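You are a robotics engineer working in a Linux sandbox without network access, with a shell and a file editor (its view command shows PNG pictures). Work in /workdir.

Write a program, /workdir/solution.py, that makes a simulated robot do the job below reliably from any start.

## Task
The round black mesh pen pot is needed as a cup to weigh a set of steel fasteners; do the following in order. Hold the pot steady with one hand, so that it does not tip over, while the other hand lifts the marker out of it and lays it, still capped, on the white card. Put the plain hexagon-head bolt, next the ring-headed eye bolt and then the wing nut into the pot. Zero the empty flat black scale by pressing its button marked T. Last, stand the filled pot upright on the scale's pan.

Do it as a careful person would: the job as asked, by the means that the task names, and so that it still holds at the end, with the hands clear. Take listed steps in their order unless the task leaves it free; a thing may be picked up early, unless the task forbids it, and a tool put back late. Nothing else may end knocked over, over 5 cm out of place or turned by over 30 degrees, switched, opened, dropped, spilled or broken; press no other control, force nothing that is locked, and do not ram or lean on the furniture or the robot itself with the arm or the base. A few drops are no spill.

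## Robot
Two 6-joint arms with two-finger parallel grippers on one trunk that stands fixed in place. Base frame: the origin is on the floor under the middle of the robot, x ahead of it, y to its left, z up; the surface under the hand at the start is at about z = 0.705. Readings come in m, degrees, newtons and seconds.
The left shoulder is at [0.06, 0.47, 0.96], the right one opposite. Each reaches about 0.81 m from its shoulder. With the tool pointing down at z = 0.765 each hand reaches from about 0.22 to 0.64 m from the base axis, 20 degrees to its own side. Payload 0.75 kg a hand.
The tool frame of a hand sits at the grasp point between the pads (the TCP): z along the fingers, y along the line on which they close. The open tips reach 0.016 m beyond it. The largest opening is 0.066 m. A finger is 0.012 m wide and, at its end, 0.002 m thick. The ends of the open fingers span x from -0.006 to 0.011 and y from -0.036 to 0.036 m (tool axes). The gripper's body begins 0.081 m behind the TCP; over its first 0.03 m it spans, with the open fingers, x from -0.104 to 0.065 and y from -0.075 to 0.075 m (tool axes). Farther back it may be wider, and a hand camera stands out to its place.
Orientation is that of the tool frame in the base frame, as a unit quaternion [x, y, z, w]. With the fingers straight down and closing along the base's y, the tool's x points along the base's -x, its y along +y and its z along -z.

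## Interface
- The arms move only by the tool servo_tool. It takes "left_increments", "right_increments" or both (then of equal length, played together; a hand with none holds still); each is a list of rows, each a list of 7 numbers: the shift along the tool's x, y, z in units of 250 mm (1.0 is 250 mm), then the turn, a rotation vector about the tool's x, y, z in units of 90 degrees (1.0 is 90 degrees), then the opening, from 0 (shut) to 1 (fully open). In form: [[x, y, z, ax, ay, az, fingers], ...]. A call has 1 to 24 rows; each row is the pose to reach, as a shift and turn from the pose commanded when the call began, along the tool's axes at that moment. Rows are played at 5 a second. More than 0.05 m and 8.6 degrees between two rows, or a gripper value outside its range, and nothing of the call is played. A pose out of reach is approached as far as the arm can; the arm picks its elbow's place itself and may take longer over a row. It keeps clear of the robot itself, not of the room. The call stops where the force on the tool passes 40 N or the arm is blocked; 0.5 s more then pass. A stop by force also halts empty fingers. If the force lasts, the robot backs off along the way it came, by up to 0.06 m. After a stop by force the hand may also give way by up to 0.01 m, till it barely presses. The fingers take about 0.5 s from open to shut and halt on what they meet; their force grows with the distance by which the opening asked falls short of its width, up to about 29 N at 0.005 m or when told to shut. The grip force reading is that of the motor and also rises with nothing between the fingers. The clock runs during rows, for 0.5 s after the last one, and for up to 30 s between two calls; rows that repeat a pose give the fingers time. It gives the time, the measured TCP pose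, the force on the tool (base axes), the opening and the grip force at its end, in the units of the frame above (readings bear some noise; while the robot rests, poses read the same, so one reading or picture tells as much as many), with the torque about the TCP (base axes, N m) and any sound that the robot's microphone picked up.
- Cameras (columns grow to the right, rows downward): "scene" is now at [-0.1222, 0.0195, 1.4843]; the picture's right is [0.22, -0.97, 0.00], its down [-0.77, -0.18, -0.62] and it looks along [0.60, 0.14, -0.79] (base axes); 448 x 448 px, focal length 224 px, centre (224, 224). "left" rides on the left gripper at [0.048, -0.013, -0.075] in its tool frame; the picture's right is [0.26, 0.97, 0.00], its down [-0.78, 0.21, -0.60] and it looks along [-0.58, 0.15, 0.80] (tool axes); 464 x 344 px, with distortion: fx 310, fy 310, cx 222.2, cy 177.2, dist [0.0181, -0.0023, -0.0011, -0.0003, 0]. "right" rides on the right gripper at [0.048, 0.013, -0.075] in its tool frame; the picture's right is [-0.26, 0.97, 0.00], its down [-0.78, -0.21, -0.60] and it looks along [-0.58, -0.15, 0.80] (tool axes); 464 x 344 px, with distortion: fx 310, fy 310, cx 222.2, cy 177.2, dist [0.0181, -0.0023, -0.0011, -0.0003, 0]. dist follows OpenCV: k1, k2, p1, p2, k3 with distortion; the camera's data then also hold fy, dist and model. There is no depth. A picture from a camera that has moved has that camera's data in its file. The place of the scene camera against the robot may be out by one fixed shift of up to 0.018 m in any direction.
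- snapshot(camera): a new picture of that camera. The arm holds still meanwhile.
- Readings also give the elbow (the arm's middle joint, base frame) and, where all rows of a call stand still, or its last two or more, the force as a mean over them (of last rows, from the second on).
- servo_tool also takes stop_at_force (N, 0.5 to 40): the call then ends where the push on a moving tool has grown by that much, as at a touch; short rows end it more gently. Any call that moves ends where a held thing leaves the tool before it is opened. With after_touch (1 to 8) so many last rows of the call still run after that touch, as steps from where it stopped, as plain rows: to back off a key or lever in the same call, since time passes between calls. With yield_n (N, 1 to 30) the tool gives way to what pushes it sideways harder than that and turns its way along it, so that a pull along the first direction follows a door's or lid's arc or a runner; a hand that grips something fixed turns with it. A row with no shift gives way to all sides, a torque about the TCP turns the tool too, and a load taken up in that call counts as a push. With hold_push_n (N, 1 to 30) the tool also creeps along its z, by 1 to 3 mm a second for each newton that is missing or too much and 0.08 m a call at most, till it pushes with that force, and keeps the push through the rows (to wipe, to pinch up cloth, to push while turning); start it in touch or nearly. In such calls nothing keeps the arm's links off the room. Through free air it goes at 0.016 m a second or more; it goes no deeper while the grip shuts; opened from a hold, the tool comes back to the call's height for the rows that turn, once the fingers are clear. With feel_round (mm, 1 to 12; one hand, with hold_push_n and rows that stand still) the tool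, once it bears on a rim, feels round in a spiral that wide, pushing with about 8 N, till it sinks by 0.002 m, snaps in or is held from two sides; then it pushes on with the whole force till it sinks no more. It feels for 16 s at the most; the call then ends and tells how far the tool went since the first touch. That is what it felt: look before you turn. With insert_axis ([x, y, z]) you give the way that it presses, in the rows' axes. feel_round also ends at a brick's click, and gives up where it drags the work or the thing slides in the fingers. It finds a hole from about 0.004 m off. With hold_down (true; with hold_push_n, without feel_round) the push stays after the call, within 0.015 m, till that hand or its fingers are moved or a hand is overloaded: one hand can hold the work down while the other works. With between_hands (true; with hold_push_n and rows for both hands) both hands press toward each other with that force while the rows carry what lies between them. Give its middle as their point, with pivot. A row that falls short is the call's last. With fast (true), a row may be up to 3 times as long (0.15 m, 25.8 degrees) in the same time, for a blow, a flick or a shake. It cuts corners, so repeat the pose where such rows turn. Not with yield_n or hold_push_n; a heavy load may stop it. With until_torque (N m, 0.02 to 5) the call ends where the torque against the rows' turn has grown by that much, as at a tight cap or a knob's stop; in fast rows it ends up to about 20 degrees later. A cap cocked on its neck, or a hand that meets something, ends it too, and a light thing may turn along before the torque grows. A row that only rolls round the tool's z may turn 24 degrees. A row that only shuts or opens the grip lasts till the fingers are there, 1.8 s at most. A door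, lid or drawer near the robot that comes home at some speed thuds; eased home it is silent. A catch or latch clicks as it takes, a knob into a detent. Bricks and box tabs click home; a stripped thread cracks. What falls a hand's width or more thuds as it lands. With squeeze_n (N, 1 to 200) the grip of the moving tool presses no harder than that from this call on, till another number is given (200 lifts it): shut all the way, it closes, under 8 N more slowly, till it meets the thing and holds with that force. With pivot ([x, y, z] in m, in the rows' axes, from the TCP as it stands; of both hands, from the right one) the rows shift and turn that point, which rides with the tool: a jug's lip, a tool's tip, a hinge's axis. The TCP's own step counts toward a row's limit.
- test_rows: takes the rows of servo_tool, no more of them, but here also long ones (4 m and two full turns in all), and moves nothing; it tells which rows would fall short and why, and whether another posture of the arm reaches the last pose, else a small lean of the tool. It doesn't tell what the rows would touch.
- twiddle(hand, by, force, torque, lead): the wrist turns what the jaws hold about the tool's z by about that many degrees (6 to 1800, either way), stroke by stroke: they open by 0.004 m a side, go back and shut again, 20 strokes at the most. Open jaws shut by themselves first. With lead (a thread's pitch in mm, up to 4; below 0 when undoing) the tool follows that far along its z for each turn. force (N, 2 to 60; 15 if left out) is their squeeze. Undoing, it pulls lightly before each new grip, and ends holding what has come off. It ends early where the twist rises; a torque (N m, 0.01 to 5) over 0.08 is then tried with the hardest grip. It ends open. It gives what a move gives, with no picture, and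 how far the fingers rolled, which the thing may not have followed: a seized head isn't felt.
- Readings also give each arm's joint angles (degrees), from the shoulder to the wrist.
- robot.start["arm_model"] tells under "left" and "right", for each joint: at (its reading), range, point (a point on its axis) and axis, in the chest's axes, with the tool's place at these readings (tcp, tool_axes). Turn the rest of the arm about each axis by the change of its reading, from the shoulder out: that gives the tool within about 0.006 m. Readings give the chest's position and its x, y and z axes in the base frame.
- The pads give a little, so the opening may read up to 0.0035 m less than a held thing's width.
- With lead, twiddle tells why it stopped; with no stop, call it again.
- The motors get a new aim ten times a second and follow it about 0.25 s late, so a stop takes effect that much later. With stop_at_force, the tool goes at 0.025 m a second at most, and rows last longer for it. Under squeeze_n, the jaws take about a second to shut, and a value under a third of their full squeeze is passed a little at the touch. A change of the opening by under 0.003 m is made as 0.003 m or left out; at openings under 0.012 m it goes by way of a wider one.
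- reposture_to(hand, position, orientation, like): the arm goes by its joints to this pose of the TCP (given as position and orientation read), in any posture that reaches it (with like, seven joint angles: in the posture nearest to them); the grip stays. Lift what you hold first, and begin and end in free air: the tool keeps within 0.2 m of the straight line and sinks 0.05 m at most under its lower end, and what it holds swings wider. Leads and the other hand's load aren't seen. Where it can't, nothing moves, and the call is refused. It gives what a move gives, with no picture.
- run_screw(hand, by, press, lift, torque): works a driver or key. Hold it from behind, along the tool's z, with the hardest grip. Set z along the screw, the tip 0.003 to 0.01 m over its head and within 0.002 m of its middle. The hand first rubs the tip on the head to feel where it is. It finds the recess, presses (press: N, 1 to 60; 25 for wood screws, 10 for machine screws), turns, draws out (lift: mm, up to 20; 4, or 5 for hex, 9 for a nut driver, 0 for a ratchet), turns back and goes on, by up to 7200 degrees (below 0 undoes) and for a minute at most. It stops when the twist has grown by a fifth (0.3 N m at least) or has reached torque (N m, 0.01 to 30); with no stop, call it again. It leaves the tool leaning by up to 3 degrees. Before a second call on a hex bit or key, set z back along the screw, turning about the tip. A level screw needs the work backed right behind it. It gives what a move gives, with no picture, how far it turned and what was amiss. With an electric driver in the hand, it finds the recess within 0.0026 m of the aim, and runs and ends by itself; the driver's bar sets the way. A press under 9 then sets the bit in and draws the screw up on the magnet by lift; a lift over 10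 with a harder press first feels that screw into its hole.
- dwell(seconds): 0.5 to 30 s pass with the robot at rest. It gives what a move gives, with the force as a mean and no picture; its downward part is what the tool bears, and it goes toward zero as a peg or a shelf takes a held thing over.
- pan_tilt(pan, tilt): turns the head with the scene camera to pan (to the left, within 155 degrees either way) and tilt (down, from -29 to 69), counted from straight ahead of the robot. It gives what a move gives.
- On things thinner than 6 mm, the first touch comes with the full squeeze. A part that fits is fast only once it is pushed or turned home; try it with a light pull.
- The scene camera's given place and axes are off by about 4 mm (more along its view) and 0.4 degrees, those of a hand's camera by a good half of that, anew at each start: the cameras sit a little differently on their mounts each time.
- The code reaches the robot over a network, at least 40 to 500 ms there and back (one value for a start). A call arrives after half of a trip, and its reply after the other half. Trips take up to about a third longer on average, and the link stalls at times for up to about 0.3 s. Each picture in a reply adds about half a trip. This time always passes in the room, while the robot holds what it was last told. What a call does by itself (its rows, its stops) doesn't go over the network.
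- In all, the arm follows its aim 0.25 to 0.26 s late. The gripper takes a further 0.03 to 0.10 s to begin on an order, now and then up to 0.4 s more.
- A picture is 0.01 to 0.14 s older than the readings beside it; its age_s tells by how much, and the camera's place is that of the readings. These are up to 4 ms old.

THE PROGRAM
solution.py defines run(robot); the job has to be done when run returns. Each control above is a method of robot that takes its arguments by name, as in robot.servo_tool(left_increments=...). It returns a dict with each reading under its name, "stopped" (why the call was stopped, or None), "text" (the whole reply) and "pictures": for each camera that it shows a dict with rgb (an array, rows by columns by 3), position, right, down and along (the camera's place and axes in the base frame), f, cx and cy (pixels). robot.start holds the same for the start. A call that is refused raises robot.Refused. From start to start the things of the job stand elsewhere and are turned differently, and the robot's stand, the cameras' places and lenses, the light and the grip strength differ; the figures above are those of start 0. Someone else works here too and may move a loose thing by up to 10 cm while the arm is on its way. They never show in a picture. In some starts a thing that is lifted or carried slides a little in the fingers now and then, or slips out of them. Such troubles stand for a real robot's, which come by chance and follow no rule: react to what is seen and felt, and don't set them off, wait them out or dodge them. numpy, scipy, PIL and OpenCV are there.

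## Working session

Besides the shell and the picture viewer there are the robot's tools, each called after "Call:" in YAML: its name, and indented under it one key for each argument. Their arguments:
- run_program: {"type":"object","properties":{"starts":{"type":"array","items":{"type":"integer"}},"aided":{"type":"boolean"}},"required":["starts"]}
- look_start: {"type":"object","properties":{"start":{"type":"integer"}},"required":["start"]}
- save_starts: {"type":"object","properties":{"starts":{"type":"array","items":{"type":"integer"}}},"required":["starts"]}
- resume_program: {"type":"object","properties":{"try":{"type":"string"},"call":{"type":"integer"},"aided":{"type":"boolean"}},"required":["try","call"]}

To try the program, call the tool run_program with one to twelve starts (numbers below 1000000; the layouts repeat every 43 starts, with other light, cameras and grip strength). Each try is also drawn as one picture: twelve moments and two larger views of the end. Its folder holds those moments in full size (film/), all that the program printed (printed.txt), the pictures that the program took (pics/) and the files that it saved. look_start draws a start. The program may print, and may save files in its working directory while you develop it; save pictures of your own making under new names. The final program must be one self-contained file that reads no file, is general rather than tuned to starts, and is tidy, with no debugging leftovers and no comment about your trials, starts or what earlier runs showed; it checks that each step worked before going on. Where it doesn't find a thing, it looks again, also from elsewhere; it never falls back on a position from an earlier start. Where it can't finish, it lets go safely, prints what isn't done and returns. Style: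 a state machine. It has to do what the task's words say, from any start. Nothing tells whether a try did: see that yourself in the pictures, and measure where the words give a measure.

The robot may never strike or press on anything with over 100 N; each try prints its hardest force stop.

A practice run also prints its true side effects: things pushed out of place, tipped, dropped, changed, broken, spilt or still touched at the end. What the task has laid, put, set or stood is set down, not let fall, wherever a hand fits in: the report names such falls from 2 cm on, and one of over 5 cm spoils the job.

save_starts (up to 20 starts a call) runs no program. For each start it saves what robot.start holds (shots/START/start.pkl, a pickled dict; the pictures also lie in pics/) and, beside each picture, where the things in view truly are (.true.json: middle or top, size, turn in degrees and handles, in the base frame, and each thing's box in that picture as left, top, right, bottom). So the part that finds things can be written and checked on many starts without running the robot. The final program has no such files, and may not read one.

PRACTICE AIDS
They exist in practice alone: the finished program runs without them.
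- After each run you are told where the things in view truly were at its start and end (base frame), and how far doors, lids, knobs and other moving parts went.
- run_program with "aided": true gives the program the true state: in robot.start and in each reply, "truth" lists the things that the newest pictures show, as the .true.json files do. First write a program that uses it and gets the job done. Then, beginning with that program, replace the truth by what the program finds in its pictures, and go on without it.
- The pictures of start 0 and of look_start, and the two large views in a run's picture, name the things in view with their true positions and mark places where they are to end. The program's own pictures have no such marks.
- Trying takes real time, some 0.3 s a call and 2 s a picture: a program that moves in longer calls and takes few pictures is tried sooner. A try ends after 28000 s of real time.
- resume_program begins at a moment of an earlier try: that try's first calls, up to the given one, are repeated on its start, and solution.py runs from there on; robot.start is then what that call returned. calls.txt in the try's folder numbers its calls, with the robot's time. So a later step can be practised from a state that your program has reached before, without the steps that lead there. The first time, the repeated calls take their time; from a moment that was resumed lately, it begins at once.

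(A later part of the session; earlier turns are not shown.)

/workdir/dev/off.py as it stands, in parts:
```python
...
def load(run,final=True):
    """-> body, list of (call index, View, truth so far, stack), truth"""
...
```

View /workdir/dev/s.png

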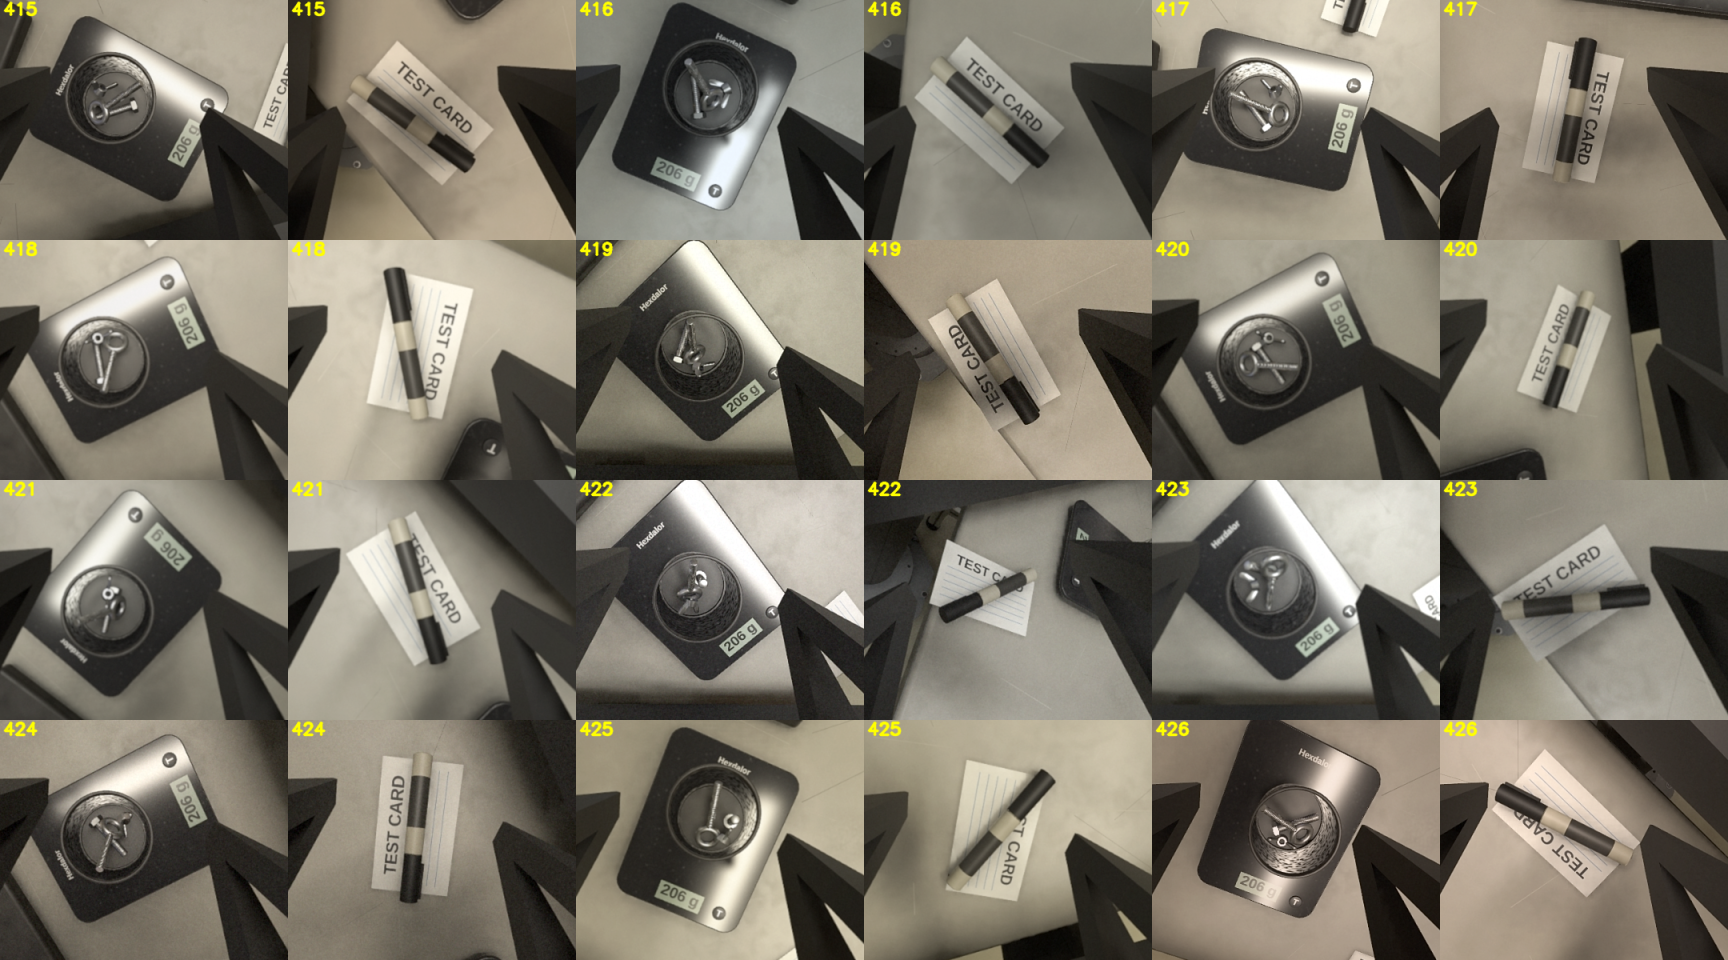

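```bash
cd /workdir/dev; cat raw.py; ls ../runs/040_start426/pics | tail -30; sed -n 195,252p ../runs/040_start426/calls.txt | tr '\n' ';'
```

```text
"""contact sheet of an unlogged run's pictures by call number: raw.py run ncols scale call call ..."""
import sys,glob,cv2,numpy as np
from pics import sheet
d='/workdir/runs/'+sys.argv[1]
calls=[int(l.split()[0]) for l in open(d+'/calls.txt') if 'snapshot' in l]
files=[f for f in sorted(glob.glob(d+'/pics/*.png'),key=lambda f:int(f.split('/')[-1].split('_')[0])) if not f.split('/')[-1].startswith('000_')]
print(len(calls),len(files));M=dict(zip(calls,files));ims=[]
for c in map(int,sys.argv[4:]):
    im=cv2.imread(M[c]);im=((im/255.)**.75*255).astype(np.uint8)
    if im.shape[0]!=344:im=np.pad(im[50:394],((0,0),(8,8),(0,0)))
    cv2.putText(im,'%d %s'%(c,M[c].split('/')[-1]),(5,16),0,.55,(0,255,255),1,cv2.LINE_AA);ims.append(im)
sheet(ims,int(sys.argv[2]),float(sys.argv[3]))
232_left.json
232_left.png
238_scene.json
238_scene.png
242_left.json
242_left.png
244_left.json
244_left.png
250_left.json
250_left.png
259_left.json
259_left.png
265_left.json
265_left.png
283_left.json
283_left.png
300_left.json
300_left.png
303_left.json
303_left.png
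305_left.json
305_left.png
309_left.json
309_left.png
322_left.json
322_left.png
335_left.json
335_left.png
338_left.json
338_left.png
195 431.0 s servo_tool;196 432.2 s servo_tool;197 432.3 s snapshot;198 433.5 s servo_tool;199 437.1 s servo_tool;200 438.5 s servo_tool;201 439.6 s servo_tool;202 440.8 s servo_tool;203 440.9 s snapshot;204 442.5 s servo_tool;205 444.9 s servo_tool;206 448.0 s servo_tool;207 448.1 s snapshot;208 451.8 s servo_tool;209 451.9 s snapshot;210 454.9 s servo_tool;211 456.7 s servo_tool;212 457.9 s servo_tool;213 459.1 s servo_tool;214 460.2 s servo_tool;215 460.4 s snapshot;216 462.4 s servo_tool;217 463.6 s servo_tool;218 464.8 s servo_tool;219 465.9 s servo_tool;220 466.9 s servo_tool;221 469.3 s servo_tool;222 474.2 s servo_tool;223 474.3 s snapshot;224 479.0 s servo_tool;225 480.6 s servo_tool;226 481.7 s servo_tool;227 482.9 s servo_tool;228 484.1 s servo_tool;229 484.1 s snapshot;230 486.0 s servo_tool;231 487.1 s servo_tool;232 488.3 s servo_tool;233 489.5 s servo_tool;234 492.1 s servo_tool;235 493.4 s servo_tool;236 494.8 s servo_tool;237 497.6 s servo_tool;238 499.0 s servo_tool;239 501.4 s servo_tool;240 503.0 s servo_tool;241 504.2 s servo_tool;242 509.2 s servo_tool;243 510.8 s servo_tool;244 511.9 s servo_tool;245 513.1 s servo_tool;246 513.2 s snapshot;247 514.6 s servo_tool;248 515.6 s servo_tool;249 517.0 s servo_tool;250 521.8 s servo_tool;251 523.0 s servo_tool;252 524.8 s servo_tool;
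```

```bash
cd /workdir/dev; python3 raw.py 040_start426 4 0.9 223 229 246 262 264 266 270 282; ls ../runs/040_start426/film; for f in 283 300 303 305 309; do python3 -c "
import json,sys
d=json.load(open('/workdir/runs/040_start426/pics/${f}_left.json'));print($f,d['position'],d['along'])"; done
```

```text
56 56
00_0s.png
01_23s.png
02_50s.png
03_86s.png
04_129s.png
05_165s.png
06_208s.png
07_265s.png
08_330s.png
09_427s.png
10_516s.png
11_607s.png
283 [0.4051, 0.3158, 0.9075] [0.5727, 0.0065, -0.8198]
300 [0.4212, 0.2796, 1.0419] [0.0584, -0.0782, -0.9952]
303 [0.5061, 0.4369, 0.9942] [-0.2138, -0.6051, -0.7669]
305 [0.4544, 0.0616, 0.9895] [-0.1402, -0.0634, -0.9881]
309 [0.4869, 0.1144, 0.9207] [-0.5802, -0.2785, -0.7653]
```

View /workdir/dev/s.png

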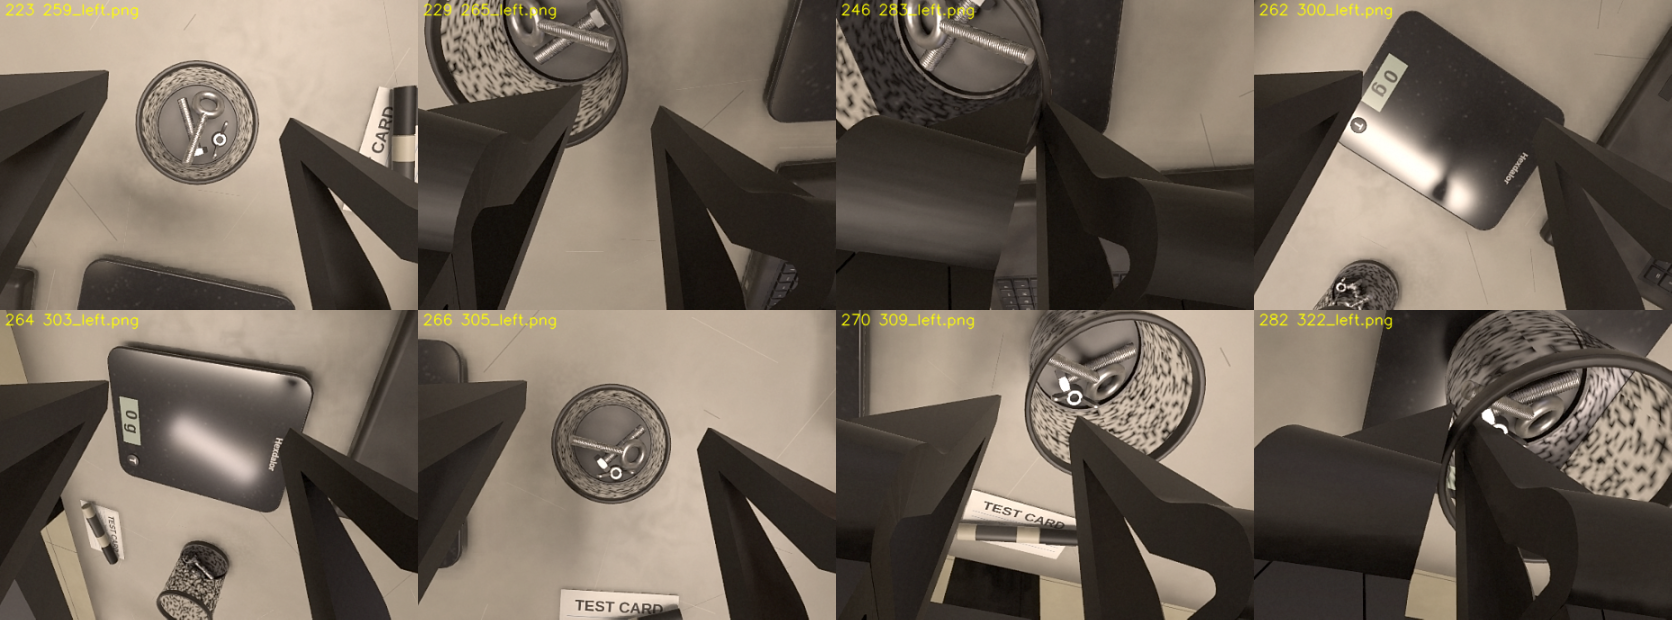

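```bash
cd /workdir; cat > solution.py <<'E'
import numpy as np, cv2
def run(robot):
    s=robot.start
    print(s['text'])
    for c in ('scene','left'):
        robot.snapshot(camera=c)
E
```

```text
(no output)
```

Call:
resume_program:
  try: "040_start426"
  call: 247
  aided: true

```text
start 426: the program ran to its end; ended at 515 s after 2 calls; force stops 0; side effects: pen pot is still touched; picture: runs/041_start426/film.png
truly, at the start (base frame, m): pen pot middle [0.45, 0.05, 0.754], turned -90.0 degrees; marker middle [0.439, 0.05, 0.768], turned -180.0 degrees; test card middle [0.246, 0.032, 0.706], turned -91.0 degrees; bolt middle [0.257, -0.161, 0.714], turned -42.0 degrees; eye bolt middle [0.411, -0.059, 0.709], turned -123.0 degrees; wing nut middle [0.565, 0.116, 0.715], turned -68.0 degrees; parts scale pan top [0.438, 0.28, 0.723], turned -90.0 degrees; marker cap middle [0.419, 0.05, 0.816], turned -180.0 degrees; parts scale middle [0.42, 0.28, 0.714], turned -90.0 degrees; scanner power key middle [0.498, -0.211, 0.775], slid to -0.0 (shut 0.0, open 0.002); scanner scan key middle [0.538, -0.211, 0.775], slid to -0.0 (shut 0.0, open 0.002); battery latch middle [0.705, -0.206, 0.811], turned to 0.0 degrees (shut 0.0, open 90.0)
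truly, at the end (base frame, m): pen pot middle [0.441, 0.276, 0.772], turned -93.0 degrees; marker middle [0.246, 0.039, 0.716], turned 16.0 degrees; test card middle [0.247, 0.034, 0.706], turned -90.0 degrees; bolt middle [0.437, 0.265, 0.733], turned -50.0 degrees; eye bolt middle [0.436, 0.276, 0.754], turned 78.0 degrees; parts scale pan top [0.438, 0.28, 0.723], turned -90.0 degrees; parts scale middle [0.42, 0.28, 0.714], turned -90.0 degrees; laptop middle [0.714, 0.468, 0.725], turned -87.0 degrees; marker cap middle [0.259, -0.011, 0.717], turned 16.0 degrees; scanner power key middle [0.498, -0.211, 0.775], slid to -0.0 (shut 0.0, open 0.002); scanner scan key middle [0.538, -0.211, 0.775], slid to -0.0 (shut 0.0, open 0.002); lens shutter middle [0.607, -0.376, 0.742], slid to 0.0 (shut 0.0, open 0.034)
truly, parts that move: scanner power key slides from 0 (shut) to 2 (open) mm: -0 at the start, -0 to -0 on the way, -0 at the end; scanner scan key slides from 0 (shut) to 2 (open) mm: -0 at the start, -0 to -0 on the way, -0 at the end; battery latch turns from 0 (shut) to 90 (open) degrees: 0 at the start, 0 to 0 on the way, 0 at the end; laptop space key slides from 0 (shut) to 2 (open) mm: -0 at the start, -0 to -0 on the way, -0 at the end; laptop enter key slides from 0 (shut) to 2 (open) mm: -0 at the start, -0 to -0 on the way, -0 at the end; laptop lid turns from 0 (shut) to 110 (open) degrees: 110.2 at the start, 110.2 to 110.2 on the way, 110.2 at the end; laptop power key slides from 0 (shut) to 2 (open) mm: -0 at the start, -0 to -0 on the way, -0 at the end; lens shutter slides from 0 (shut) to 34 (open) mm: 0 at the start, 0 to 0 on the way, 0 at the end
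clock: 514.6
left_position: [0.4547, 0.3138, 0.8286]
left_orientation: [0.103, 0.995, -0.019, -0.005]
left_ft_force: [-11.9, 4.4, 35.0]
left_mean force: [-6.16, 3.09, 36.31]
left_moment: [-0.15, -0.17, 0.0]
left_width: 0.0022
left_gripper_force: 32.8
left_joint angles: [20.5, 25.5, 0.0, 100.7, 2.8, 54.0, 7.1]
left_elbow: [0.231, 0.4059, 1.205]
right_position: [0.2965, -0.4467, 1.0485]
right_orientation: [-0.035, 0.996, -0.023, 0.073]
right_ft_force: [1.0, -0.1, 0.8]
right_mean force: [0.3, -0.05, -0.62]
right_moment: [-0.01, 0.0, -0.03]
right_width: 0.0144
right_gripper_force: 0.0
right_joint angles: [8.7, -28.4, 0.0, 119.7, -3.7, 80.8, 5.0]
right_elbow: [-0.0301, -0.484, 1.252]
left joints allow a turn about the tool's z of: [180.0, -160.0]
chest position: [-0.0006, -0.0002, 0.96]
chest axes: [[1.0, 0.0, 0.0006], [0.0, 1.0, 0.0003], [-0.0006, -0.0003, 1.0]]
head pan, tilt: [-0.1, 50.0]
```

```bash
cd /workdir; cp dev/clean_v3.py solution.py; cd dev; cat > t62.py <<'E'
import pickle,numpy as np
R=pickle.load(open('scalefits.pkl','rb'));print(len(R))
for r in R:
    r['true']=r['off']<(0.05 if not r['cal'] else .16) and (abs(r['dy'])<12 or abs(r['dy'])>168 or r['cal'] and r['off']>.02)
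    r['right']=abs(r['dy'])<90
    r['o70']=np.mean(r['out']>.7);r['o60']=np.mean(r['out']>.6);r['omed']=np.median(r['out']);r['imed']=np.median(r['ins']);r['con']=np.median(r['out']-r['ins'])
    r['dm']=np.median(r['d']) if len(r['d'])>=6 else np.nan
for cam in('scene','hand'):
  for cal in(False,True):
    X=[r for r in R if (r['cam']=='scene')==(cam=='scene') and r['cal']==cal]
    for lab,Y in(('true right',[r for r in X if r['true'] and r['right']]),('true flipped',[r for r in X if r['true'] and not r['right']]),('false',[r for r in X if not r['true']])):
        print(cam,cal,lab,len(Y))
        if not Y:continue
        for k in('share','n0','o70','o60','omed','imed','con','dm','sup'):
            v=np.array([r[k] for r in Y],float);print('    %6s'%k,np.round(np.nanpercentile(v,[0,1,5,25,50,75,95,99,100]),2))
E
python3 t62.py
```

```text
2071
scene False true right 101
     share [0.73 0.73 0.8  1.   1.   1.   1.   1.   1.  ]
        n0 [33. 33. 36. 45. 45. 45. 71. 71. 71.]
       o70 [0.53 0.54 0.67 1.   1.   1.   1.   1.   1.  ]
       o60 [0.56 0.56 0.97 1.   1.   1.   1.   1.   1.  ]
      omed [0.95 0.95 0.97 1.03 1.06 1.13 1.25 1.27 1.28]
      imed [0.46 0.46 0.48 0.51 0.54 0.57 0.63 0.67 0.99]
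       con [0.04 0.05 0.44 0.48 0.52 0.58 0.64 0.65 0.65]
        dm [0.5  0.5  0.6  1.08 1.14 1.2  1.3  1.35 1.38]
       sup [-11.  -7.  17.  57.  85.  85. 111. 111. 111.]
scene False true flipped 92
     share [0.71 0.73 0.8  1.   1.   1.   1.   1.   1.  ]
        n0 [32.   32.91 37.   45.   45.   45.   48.6  62.63 69.  ]
       o70 [0.54 0.54 0.56 1.   1.   1.   1.   1.   1.  ]
       o60 [0.57 0.57 0.93 1.   1.   1.   1.   1.   1.  ]
      omed [0.95 0.96 0.98 1.03 1.07 1.16 1.25 1.27 1.28]
      imed [0.46 0.46 0.48 0.52 0.54 0.57 0.62 0.65 0.65]
       con [0.42 0.44 0.45 0.49 0.53 0.59 0.64 0.65 0.65]
        dm [0.42 0.42 0.49 0.56 0.63 0.72 1.02 1.09 1.1 ]
       sup [-15.   -11.36  14.1   35.    41.    61.5   71.    79.    79.  ]
scene False false 129
     share [0.71 0.71 0.72 0.76 0.82 0.84 0.98 0.98 0.98]
        n0 [23. 32. 32. 34. 37. 38. 44. 44. 44.]
       o70 [0.   0.1  0.54 0.57 0.64 0.75 0.94 0.99 1.  ]
       o60 [0.25 0.29 0.55 0.7  0.82 0.97 1.   1.   1.  ]
      omed [0.51 0.52 0.82 0.98 1.07 1.13 1.22 1.27 1.27]
      imed [0.46 0.49 0.51 0.57 0.62 0.65 0.78 0.94 1.12]
       con [-0.02  0.01  0.06  0.38  0.44  0.52  0.61  0.63  0.63]
        dm [0.47 0.47 0.5  0.55 0.78 1.04 1.11 1.14 1.15]
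       sup [-13.   -13.   -11.    -1.    15.    23.    32.2   54.04  57.  ]
scene True true right 14
     share [0.84 0.85 0.87 0.95 1.   1.   1.   1.   1.  ]
        n0 [37.   37.13 37.65 40.5  45.   45.   54.1  67.62 71.  ]
       o70 [0.56 0.56 0.57 0.65 1.   1.   1.   1.   1.  ]
       o60 [0.56 0.57 0.58 1.   1.   1.   1.   1.   1.  ]
      omed [0.94 0.94 0.94 0.98 1.04 1.2  1.24 1.24 1.24]
      imed [0.48 0.48 0.48 0.5  0.52 0.58 0.65 0.69 0.7 ]
       con [0.17 0.21 0.36 0.48 0.51 0.56 0.63 0.63 0.63]
        dm [0.48 0.49 0.5  0.59 1.1  1.13 1.24 1.24 1.24]
       sup [ -3.    -3.    -3.    13.    60.    84.5   94.1  107.62 111.  ]
scene True true flipped 14
     share [0.73 0.75 0.81 0.87 0.97 1.   1.   1.   1.  ]
        n0 [38.   38.   38.   39.   45.   45.   47.45 51.09 52.  ]
       o70 [0.56 0.56 0.56 0.86 1.   1.   1.   1.   1.  ]
       o60 [0.56 0.57 0.58 1.   1.   1.   1.   1.   1.  ]
      omed [0.94 0.94 0.94 0.96 1.04 1.19 1.24 1.24 1.24]
      imed [0.48 0.48 0.48 0.5  0.51 0.58 0.62 0.62 0.63]
       con [0.46 0.46 0.46 0.48 0.52 0.61 0.63 0.63 0.63]
        dm [0.44 0.45 0.48 0.53 0.66 0.78 1.08 1.08 1.08]
       sup [ 7.    7.91 11.55 27.5  37.   47.5  67.7  68.74 69.  ]
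scene True false 6
     share [0.73 0.73 0.74 0.76 0.85 0.93 0.97 0.98 0.98]
        n0 [33.   33.05 33.25 34.25 36.   40.75 43.5  43.9  44.  ]
       o70 [0.57 0.57 0.57 0.6  0.68 0.74 0.75 0.76 0.76]
       o60 [0.68 0.68 0.69 0.73 0.78 0.86 0.93 0.94 0.94]
      omed [0.86 0.87 0.89 1.   1.15 1.15 1.16 1.17 1.17]
      imed [0.53 0.53 0.53 0.55 0.62 0.66 0.67 0.67 0.67]
       con [0.15 0.16 0.21 0.4  0.46 0.47 0.49 0.49 0.49]
        dm [0.52 0.52 0.52 0.54 0.81 1.08 1.1  1.1  1.1 ]
       sup [ 9.    9.3  10.5  15.   19.   23.75 29.25 30.65 31.  ]
hand False true right 683
     share [0.7  0.7  0.73 0.96 1.   1.   1.   1.   1.  ]
        n0 [ 5.  6. 15. 34. 43. 52. 66. 71. 79.]
       o70 [0.45 0.51 0.68 1.   1.   1.   1.   1.   1.  ]
       o60 [0.54 0.65 0.9  1.   1.   1.   1.   1.   1.  ]
      omed [0.64 0.8  0.88 0.93 0.96 0.98 1.01 1.02 1.07]
      imed [0.37 0.41 0.44 0.46 0.47 0.49 0.65 0.75 1.08]
       con [-0.11  0.14  0.28  0.44  0.48  0.5   0.53  0.54  0.56]
        dm [0.41 0.43 0.48 0.96 1.01 1.04 1.09 1.24 1.37]
       sup [-11.  -8.  -1.  54.  75.  85. 104. 110. 119.]
hand False true flipped 378
     share [0.7  0.7  0.72 0.89 1.   1.   1.   1.   1.  ]
        n0 [ 8.   22.   27.   37.25 45.   60.   68.   71.   80.  ]
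       o70 [0.58 0.65 0.87 1.   1.   1.   1.   1.   1.  ]
       o60 [0.58 0.65 0.88 1.   1.   1.   1.   1.   1.  ]
      omed [0.82 0.85 0.91 0.94 0.96 0.98 1.01 1.02 1.07]
      imed [0.42 0.44 0.44 0.46 0.47 0.49 0.66 0.79 0.96]
       con [0.02 0.17 0.29 0.45 0.48 0.5  0.53 0.55 0.57]
        dm [0.42 0.44 0.46 0.48 0.52 0.69 0.96 1.17 1.21]
       sup [-13.    -7.46   8.    21.    27.    34.75  46.15  55.    66.  ]
hand False false 369
     share [0.7  0.7  0.71 0.76 0.84 0.95 1.   1.   1.  ]
        n0 [ 5.    6.68 16.   26.   34.   39.   45.   47.   50.  ]
       o70 [0.   0.   0.33 0.66 1.   1.   1.   1.   1.  ]
       o60 [0.04 0.23 0.53 0.86 1.   1.   1.   1.   1.  ]
      omed [0.34 0.51 0.62 0.91 0.94 0.98 1.02 1.11 1.2 ]
      imed [0.33 0.36 0.41 0.46 0.49 0.56 0.74 0.91 0.99]
       con [-0.07  0.    0.12  0.31  0.41  0.49  0.53  0.56  0.59]
        dm [0.35 0.39 0.45 0.51 0.68 0.89 1.01 1.16 1.3 ]
       sup [-17.   -12.32  -3.    11.    22.    35.    47.6   64.    79.  ]
hand True true right 146
     share [0.71 0.72 0.74 0.98 1.   1.   1.   1.   1.  ]
        n0 [36.   42.35 46.   63.   70.5  75.   87.   89.   89.  ]
       o70 [0.68 0.82 0.88 0.99 1.   1.   1.   1.   1.  ]
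       o60 [0.97 0.99 1.   1.   1.   1.   1.   1.   1.  ]
      omed [0.82 0.84 0.85 0.89 0.92 0.94 0.98 1.   1.01]
      imed [0.43 0.43 0.44 0.45 0.47 0.49 0.52 0.54 0.59]
       con [0.31 0.33 0.34 0.36 0.38 0.4  0.48 0.5  0.5 ]
        dm [0.4  0.44 0.54 0.96 1.02 1.03 1.07 1.17 1.22]
       sup [ -8.    -4.55  10.25  89.   106.   111.   121.75 126.55 127.  ]
hand True true flipped 137
     share [0.7  0.71 0.75 0.99 1.   1.   1.   1.   1.  ]
        n0 [22.   35.36 47.   65.   71.   75.   87.   89.   89.  ]
       o70 [0.67 0.8  0.88 0.99 1.   1.   1.   1.   1.  ]
       o60 [0.97 0.99 1.   1.   1.   1.   1.   1.   1.  ]
      omed [0.79 0.82 0.85 0.88 0.91 0.94 0.98 1.   1.01]
      imed [0.42 0.43 0.43 0.45 0.47 0.49 0.52 0.57 0.59]
       con [0.3  0.33 0.34 0.36 0.38 0.4  0.46 0.5  0.5 ]
        dm [0.37 0.38 0.41 0.45 0.48 0.51 0.82 0.9  0.91]
       sup [-13.     1.8   21.4   33.    38.    44.    51.    55.64  61.  ]
hand True false 2
     share [0.71 0.71 0.71 0.71 0.72 0.72 0.72 0.72 0.72]
        n0 [53.   53.02 53.1  53.5  54.   54.5  54.9  54.98 55.  ]
       o70 [0.6 0.6 0.6 0.6 0.6 0.6 0.6 0.6 0.6]
       o60 [0.6 0.6 0.6 0.6 0.6 0.6 0.6 0.6 0.6]
      omed [0.87 0.87 0.87 0.87 0.88 0.88 0.88 0.89 0.89]
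      imed [0.51 0.51 0.51 0.52 0.52 0.52 0.52 0.52 0.52]
       con [0.35 0.35 0.35 0.35 0.35 0.36 0.36 0.36 0.36]
        dm [0.67 0.67 0.68 0.68 0.68 0.68 0.68 0.68 0.68]
       sup [-2.   -1.99 -1.95 -1.75 -1.5  -1.25 -1.05 -1.01 -1.  ]
```

```bash
cd /workdir/dev; cat >> t62.py <<'E'
print('=====')
from collections import defaultdict,Counter
P=defaultdict(list)
for r in R:P[r['run'],r['i'],r['cam']=='scene',r['cal']].append(r)
rules={'old3':lambda r:r['rank']<3,'old8':lambda r:True,
 'bright3':lambda r:r['rank']<3 and r['share']*r['o70']>=.7,'bright8':lambda r:r['share']*r['o70']>=.7,
 'bright8,.8':lambda r:r['share']*r['o70']>=.8,
 'o70>.85':lambda r:r['o70']>=.85,
 'o70>.85+con':lambda r:r['o70']>=.85 and r['con']>.2,
 'o70>.85+con+sup':lambda r:r['o70']>=.85 and r['con']>.2 and r['sup']>10,
 'o70>.85+con+dm':lambda r:r['o70']>=.85 and r['con']>.2 and not r['dm']<.7,
 }
for key in[(True,False),(False,False),(True,True),(False,True)]:
  print('scene,cal',key)
  for n,f in rules.items():
    c=Counter()
    for k,X in P.items():
        if k[2:]!=key:continue
        Y=[r for r in X if f(r)]
        if not Y:c['none']+=1;continue
        b=max(Y,key=lambda r:r['sup'])
        c['far' if b['off']>.17 else 'off' if b['off']>.07 else 'yaw' if 20<abs(b['dy'])<160 else 'flip' if abs(b['dy'])>90 else 'ok']+=1
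    print('   %-18s'%n,dict(sorted(c.items())))
print('far fits');
for r in R:
    if r['off']>.17:print(r['run'],r['i'],r['cam'],r['rank'],np.round(r['p'],2),'share %.2f n0 %d o70 %.2f con %.2f dm %.2f sup %d'%(r['share'],r['n0'],r['o70'],r['con'],r['dm'],r['sup']))
E
python3 t62.py | sed -n '/=====/,$p' | head -130
```

```text
=====
scene,cal (True, False)
   old3               {'far': 1, 'flip': 1, 'ok': 58}
   old8               {'flip': 1, 'ok': 59}
   bright3            {'flip': 1, 'none': 1, 'ok': 58}
   bright8            {'flip': 1, 'ok': 59}
   bright8,.8         {'flip': 1, 'ok': 59}
   o70>.85            {'flip': 1, 'ok': 59}
   o70>.85+con        {'flip': 1, 'ok': 59}
   o70>.85+con+sup    {'flip': 1, 'ok': 59}
   o70>.85+con+dm     {'ok': 60}
scene,cal (False, False)
   old3               {'far': 28, 'flip': 2, 'none': 42, 'off': 12, 'ok': 430, 'yaw': 5}
   old8               {'far': 44, 'flip': 7, 'off': 20, 'ok': 442, 'yaw': 6}
   bright3            {'far': 13, 'none': 59, 'off': 12, 'ok': 430, 'yaw': 5}
   bright8            {'far': 27, 'flip': 7, 'none': 16, 'off': 20, 'ok': 443, 'yaw': 6}
   bright8,.8         {'far': 16, 'flip': 13, 'none': 35, 'off': 17, 'ok': 435, 'yaw': 3}
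   o70>.85            {'far': 24, 'flip': 7, 'none': 18, 'off': 20, 'ok': 444, 'yaw': 6}
   o70>.85+con        {'far': 18, 'flip': 8, 'none': 34, 'off': 20, 'ok': 434, 'yaw': 5}
   o70>.85+con+sup    {'far': 17, 'flip': 8, 'none': 36, 'off': 19, 'ok': 434, 'yaw': 5}
   o70>.85+con+dm     {'far': 14, 'none': 54, 'off': 13, 'ok': 434, 'yaw': 4}
scene,cal (True, True)
   old3               {'ok': 6}
   old8               {'ok': 6}
   bright3            {'ok': 6}
   bright8            {'ok': 6}
   bright8,.8         {'ok': 6}
   o70>.85            {'ok': 6}
   o70>.85+con        {'ok': 6}
   o70>.85+con+sup    {'ok': 6}
   o70>.85+con+dm     {'ok': 6}
scene,cal (False, True)
   old3               {'far': 2, 'ok': 129}
   old8               {'far': 2, 'ok': 129}
   bright3            {'none': 2, 'ok': 129}
   bright8            {'none': 2, 'ok': 129}
   bright8,.8         {'none': 2, 'ok': 129}
   o70>.85            {'none': 4, 'ok': 126, 'yaw': 1}
   o70>.85+con        {'none': 4, 'ok': 126, 'yaw': 1}
   o70>.85+con+sup    {'none': 4, 'ok': 126, 'yaw': 1}
   o70>.85+con+dm     {'none': 4, 'ok': 126, 'yaw': 1}
far fits
024_start301 4 scene 5 [ 0.77 -0.28] share 0.98 n0 44 o70 0.93 con 0.25 dm 0.86 sup 35
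024_start301 4 scene 5 [ 0.77 -0.28] share 0.96 n0 43 o70 0.91 con 0.26 dm 0.47 sup 13
024_start301 6 left 3 [0.68 0.29] share 0.71 n0 32 o70 0.59 con 0.38 dm 0.56 sup 17
024_start301 28 right 0 [ 0.71 -0.24] share 0.96 n0 25 o70 0.92 con 0.36 dm 0.73 sup 30
024_start302 4 scene 6 [0.43 0.39] share 0.73 n0 33 o70 0.76 con 0.47 dm 1.11 sup 15
024_start302 16 left 4 [0.59 0.41] share 0.92 n0 11 o70 1.00 con 0.16 dm 0.72 sup 36
024_start303 4 scene 3 [ 0.64 -0.33] share 0.73 n0 33 o70 0.91 con 0.18 dm 0.87 sup 3
024_start303 6 left 2 [0.74 0.13] share 0.71 n0 32 o70 0.66 con 0.37 dm 0.57 sup 11
024_start303 6 left 7 [0.75 0.15] share 0.78 n0 35 o70 0.71 con 0.38 dm 0.39 sup 35
024_start303 13 left 2 [0.76 0.13] share 1.00 n0 24 o70 1.00 con 0.38 dm 0.57 sup 16
024_start303 13 left 5 [0.69 0.12] share 0.74 n0 23 o70 0.78 con 0.37 dm 0.90 sup 5
024_start303 17 left 0 [ 0.58 -0.18] share 0.92 n0 23 o70 0.91 con 0.26 dm 0.73 sup 31
024_start303 29 right 6 [0.64 0.21] share 0.72 n0 26 o70 0.15 con 0.09 dm 0.64 sup 18
024_start304 4 scene 3 [0.43 0.39] share 0.80 n0 36 o70 0.67 con 0.41 dm 1.07 sup 21
024_start305 4 scene 2 [0.49 0.44] share 0.98 n0 44 o70 0.59 con 0.45 dm 0.60 sup 17
024_start305 4 scene 3 [0.44 0.38] share 0.87 n0 39 o70 0.64 con 0.41 dm 1.10 sup 27
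024_start305 31 right 3 [0.43 0.09] share 0.75 n0 41 o70 0.59 con 0.23 dm 0.95 sup 23
024_start305 36 right 4 [0.45 0.07] share 0.71 n0 25 o70 0.24 con 0.08 dm 0.83 sup 21
024_start306 4 scene 2 [ 0.58 -0.29] share 0.73 n0 33 o70 0.94 con 0.15 dm 0.92 sup -1
024_start306 36 right 5 [ 0.41 -0.01] share 0.82 n0 32 o70 0.56 con 0.26 dm 0.94 sup 15
024_start306 36 right 5 [ 0.4 -0. ] share 0.85 n0 33 o70 0.58 con 0.27 dm 1.02 sup -9
024_start307 4 scene 4 [ 0.53 -0.26] share 0.71 n0 32 o70 0.78 con 0.12 dm 1.12 sup 5
024_start308 4 scene 1 [0.45 0.42] share 0.76 n0 34 o70 0.76 con 0.43 dm 0.70 sup 23
024_start308 4 scene 1 [0.45 0.42] share 0.73 n0 33 o70 0.79 con 0.43 dm 0.58 sup 21
024_start308 4 scene 3 [0.41 0.38] share 0.71 n0 32 o70 0.66 con 0.41 dm 1.04 sup 9
024_start308 34 right 0 [0.49 0.38] share 0.71 n0 32 o70 0.53 con 0.29 dm 0.86 sup 43
024_start309 6 left 3 [0.62 0.32] share 0.78 n0 35 o70 0.57 con 0.36 dm 0.58 sup 49
024_start310 4 scene 5 [ 0.57 -0.27] share 0.73 n0 33 o70 0.94 con 0.17 dm 1.03 sup -11
024_start310 38 right 1 [ 0.41 -0.03] share 0.73 n0 35 o70 0.37 con 0.07 dm 0.96 sup -4
024_start310 38 right 6 [ 0.38 -0.01] share 0.76 n0 34 o70 0.41 con 0.03 dm nan sup 17
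024_start311 4 scene 2 [0.47 0.45] share 0.98 n0 44 o70 0.59 con 0.41 dm 0.55 sup 19
024_start311 4 scene 3 [0.42 0.39] share 0.78 n0 35 o70 0.63 con 0.39 dm 1.03 sup 15
024_start311 37 right 5 [0.46 0.06] share 0.71 n0 25 o70 0.20 con 0.03 dm 0.84 sup 21
024_start312 4 scene 4 [0.49 0.44] share 0.98 n0 44 o70 0.59 con 0.44 dm 0.58 sup 21
024_start312 4 scene 5 [0.43 0.38] share 0.78 n0 35 o70 0.63 con 0.41 dm 1.05 sup 19
024_start312 8 left 2 [0.57 0.46] share 0.83 n0 5 o70 1.00 con 0.19 dm 0.81 sup 35
024_start312 8 left 7 [0.57 0.45] share 1.00 n0 15 o70 0.33 con 0.01 dm 0.81 sup 45
024_start312 14 left 4 [0.56 0.02] share 0.87 n0 27 o70 0.81 con 0.28 dm 0.77 sup 17
024_start312 34 right 6 [0.75 0.47] share 0.76 n0 34 o70 1.00 con 0.38 dm 0.58 sup 5
025_start313 4 scene 1 [0.24 0.08] share 0.77 n0 23 o70 0.35 con 0.03 dm 1.04 sup 56
025_start313 13 left 3 [ 0.69 -0.43] share 0.89 n0 25 o70 0.84 con 0.37 dm 0.64 sup 30
025_start313 16 left 5 [ 0.25 -0.15] share 0.87 n0 39 o70 1.00 con 0.15 dm 0.92 sup 33
025_start314 4 scene 2 [0.48 0.43] share 0.96 n0 43 o70 0.60 con 0.47 dm 0.60 sup 21
025_start314 4 scene 4 [0.42 0.37] share 0.76 n0 34 o70 0.74 con 0.46 dm 1.13 sup 19
025_start314 8 left 2 [0.61 0.44] share 0.77 n0 10 o70 1.00 con 0.20 dm 0.77 sup 37
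025_start314 8 left 6 [0.61 0.44] share 0.85 n0 11 o70 1.00 con 0.20 dm 0.77 sup 39
025_start314 16 left 4 [ 0.37 -0.01] share 0.71 n0 29 o70 1.00 con 0.13 dm 1.15 sup 23
025_start314 197 left 2 [0.44 0.42] share 0.72 n0 53 o70 0.60 con 0.36 dm 0.68 sup -2
025_start314 198 scene 2 [0.49 0.43] share 0.93 n0 42 o70 0.62 con 0.49 dm 0.53 sup 23
025_start314 198 scene 5 [0.44 0.38] share 0.73 n0 33 o70 0.76 con 0.47 dm 1.10 sup 15
025_start314 200 left 2 [0.44 0.42] share 0.71 n0 55 o70 0.60 con 0.35 dm 0.67 sup -1
025_start314 202 scene 2 [0.49 0.43] share 0.98 n0 44 o70 0.59 con 0.47 dm 0.59 sup 31
025_start314 202 scene 4 [0.44 0.38] share 0.76 n0 34 o70 0.74 con 0.45 dm 1.10 sup 15
025_start315 4 scene 3 [0.48 0.43] share 0.93 n0 42 o70 0.62 con 0.45 dm 0.54 sup 19
025_start315 4 scene 6 [0.43 0.37] share 0.80 n0 36 o70 0.64 con 0.42 dm 0.99 sup 23
025_start315 8 left 4 [0.59 0.45] share 0.75 n0 6 o70 1.00 con 0.18 dm 0.78 sup 34
025_start315 14 left 0 [0.43 0.4 ] share 0.73 n0 19 o70 1.00 con 0.42 dm 0.90 sup 34
025_start315 42 right 4 [0.64 0.16] share 0.75 n0 9 o70 0.56 con 0.33 dm 0.95 sup 20
025_start316 4 scene 5 [ 0.62 -0.17] share 0.73 n0 33 o70 0.79 con 0.14 dm 1.06 sup 5
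025_start316 6 left 3 [0.74 0.29] share 0.73 n0 33 o70 0.61 con 0.36 dm 0.61 sup 17
025_start316 16 left 1 [ 0.59 -0.45] share 0.90 n0 26 o70 1.00 con 0.19 dm 0.72 sup 41
025_start316 16 left 2 [ 0.61 -0.28] share 0.79 n0 26 o70 0.12 con 0.26 dm 0.59 sup 5
025_start316 37 right 5 [0.58 0.12] share 1.00 n0 19 o70 1.00 con 0.27 dm 0.73 sup 37
025_start317 4 scene 3 [ 0.53 -0.26] share 0.73 n0 33 o70 0.79 con 0.10 dm 1.10 sup 7
025_start317 6 left 3 [0.65 0.22] share 0.86 n0 31 o70 0.84 con 0.39 dm 0.51 sup 44
025_start317 6 left 7 [0.67 0.21] share 0.82 n0 27 o70 0.96 con 0.41 dm 0.57 sup 15
025_start317 23 left 3 [ 0.54 -0.3 ] share 0.73 n0 33 o70 0.18 con 0.19 dm 0.93 sup 43
025_start317 23 left 7 [ 0.58 -0.38] share 0.79 n0 48 o70 0.33 con 0.19 dm 0.65 sup 35
025_start319 6 left 3 [0.62 0.2 ] share 0.71 n0 25 o70 0.80 con 0.40 dm 0.93 sup 5
025_start319 19 left 6 [ 0.27 -0.08] share 1.00 n0 24 o70 1.00 con 0.31 dm 1.18 sup 44
025_start320 4 scene 1 [ 0.73 -0.05] share 0.76 n0 34 o70 0.82 con 0.20 dm 1.11 sup 11
025_start320 4 scene 2 [0.49 0.43] share 0.98 n0 44 o70 0.59 con 0.42 dm 0.54 sup 31
025_start320 4 scene 6 [0.44 0.37] share 0.73 n0 33 o70 0.73 con 0.41 dm 1.00 sup 13
025_start320 4 scene 6 [0.43 0.36] share 0.71 n0 32 o70 0.75 con 0.38 dm 0.63 sup 17
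025_start320 8 left 2 [0.57 0.37] share 0.93 n0 28 o70 0.39 con 0.07 dm 0.78 sup 54
025_start320 14 left 5 [0.72 0.42] share 0.76 n0 34 o70 0.97 con 0.40 dm 0.54 sup 11
025_start320 14 left 5 [0.77 0.43] share 0.80 n0 36 o70 0.94 con 0.40 dm 0.57 sup -3
025_start320 14 left 6 [0.48 0.4 ] share 0.81 n0 26 o70 0.92 con 0.41 dm 0.42 sup 23
025_start320 19 left 4 [ 0.26 -0.01] share 1.00 n0 26 o70 1.00 con -0.01 dm 1.16 sup 32
025_start320 36 right 0 [0.58 0.45] share 0.74 n0 20 o70 0.70 con 0.59 dm 0.59 sup 49
025_start320 36 right 2 [0.47 0.31] share 0.72 n0 13 o70 0.08 con 0.02 dm 0.60 sup 46
025_start320 38 right 1 [0.55 0.27] share 0.85 n0 29 o70 0.34 con 0.08 dm 0.72 sup 28
025_start321 4 scene 6 [0.45 0.39] share 0.82 n0 37 o70 0.65 con 0.40 dm 1.02 sup 19
025_start321 4 scene 6 [0.43 0.37] share 0.73 n0 33 o70 0.70 con 0.41 dm 0.65 sup 13
025_start321 21 left 1 [ 0.21 -0.05] share 0.71 n0 32 o70 0.75 con 0.00 dm 0.81 sup -3
025_start321 34 right 7 [0.45 0.47] share 0.79 n0 26 o70 0.08 con 0.12 dm 0.58 sup 27
025_start321 39 right 1 [0.68 0.12] share 1.00 n0 9 o70 0.22 con 0.29 dm 0.85 sup 29
025_start322 6 left 3 [0.65 0.35] share 0.84 n0 36 o70 0.56 con 0.34 dm 0.89 sup 23
```

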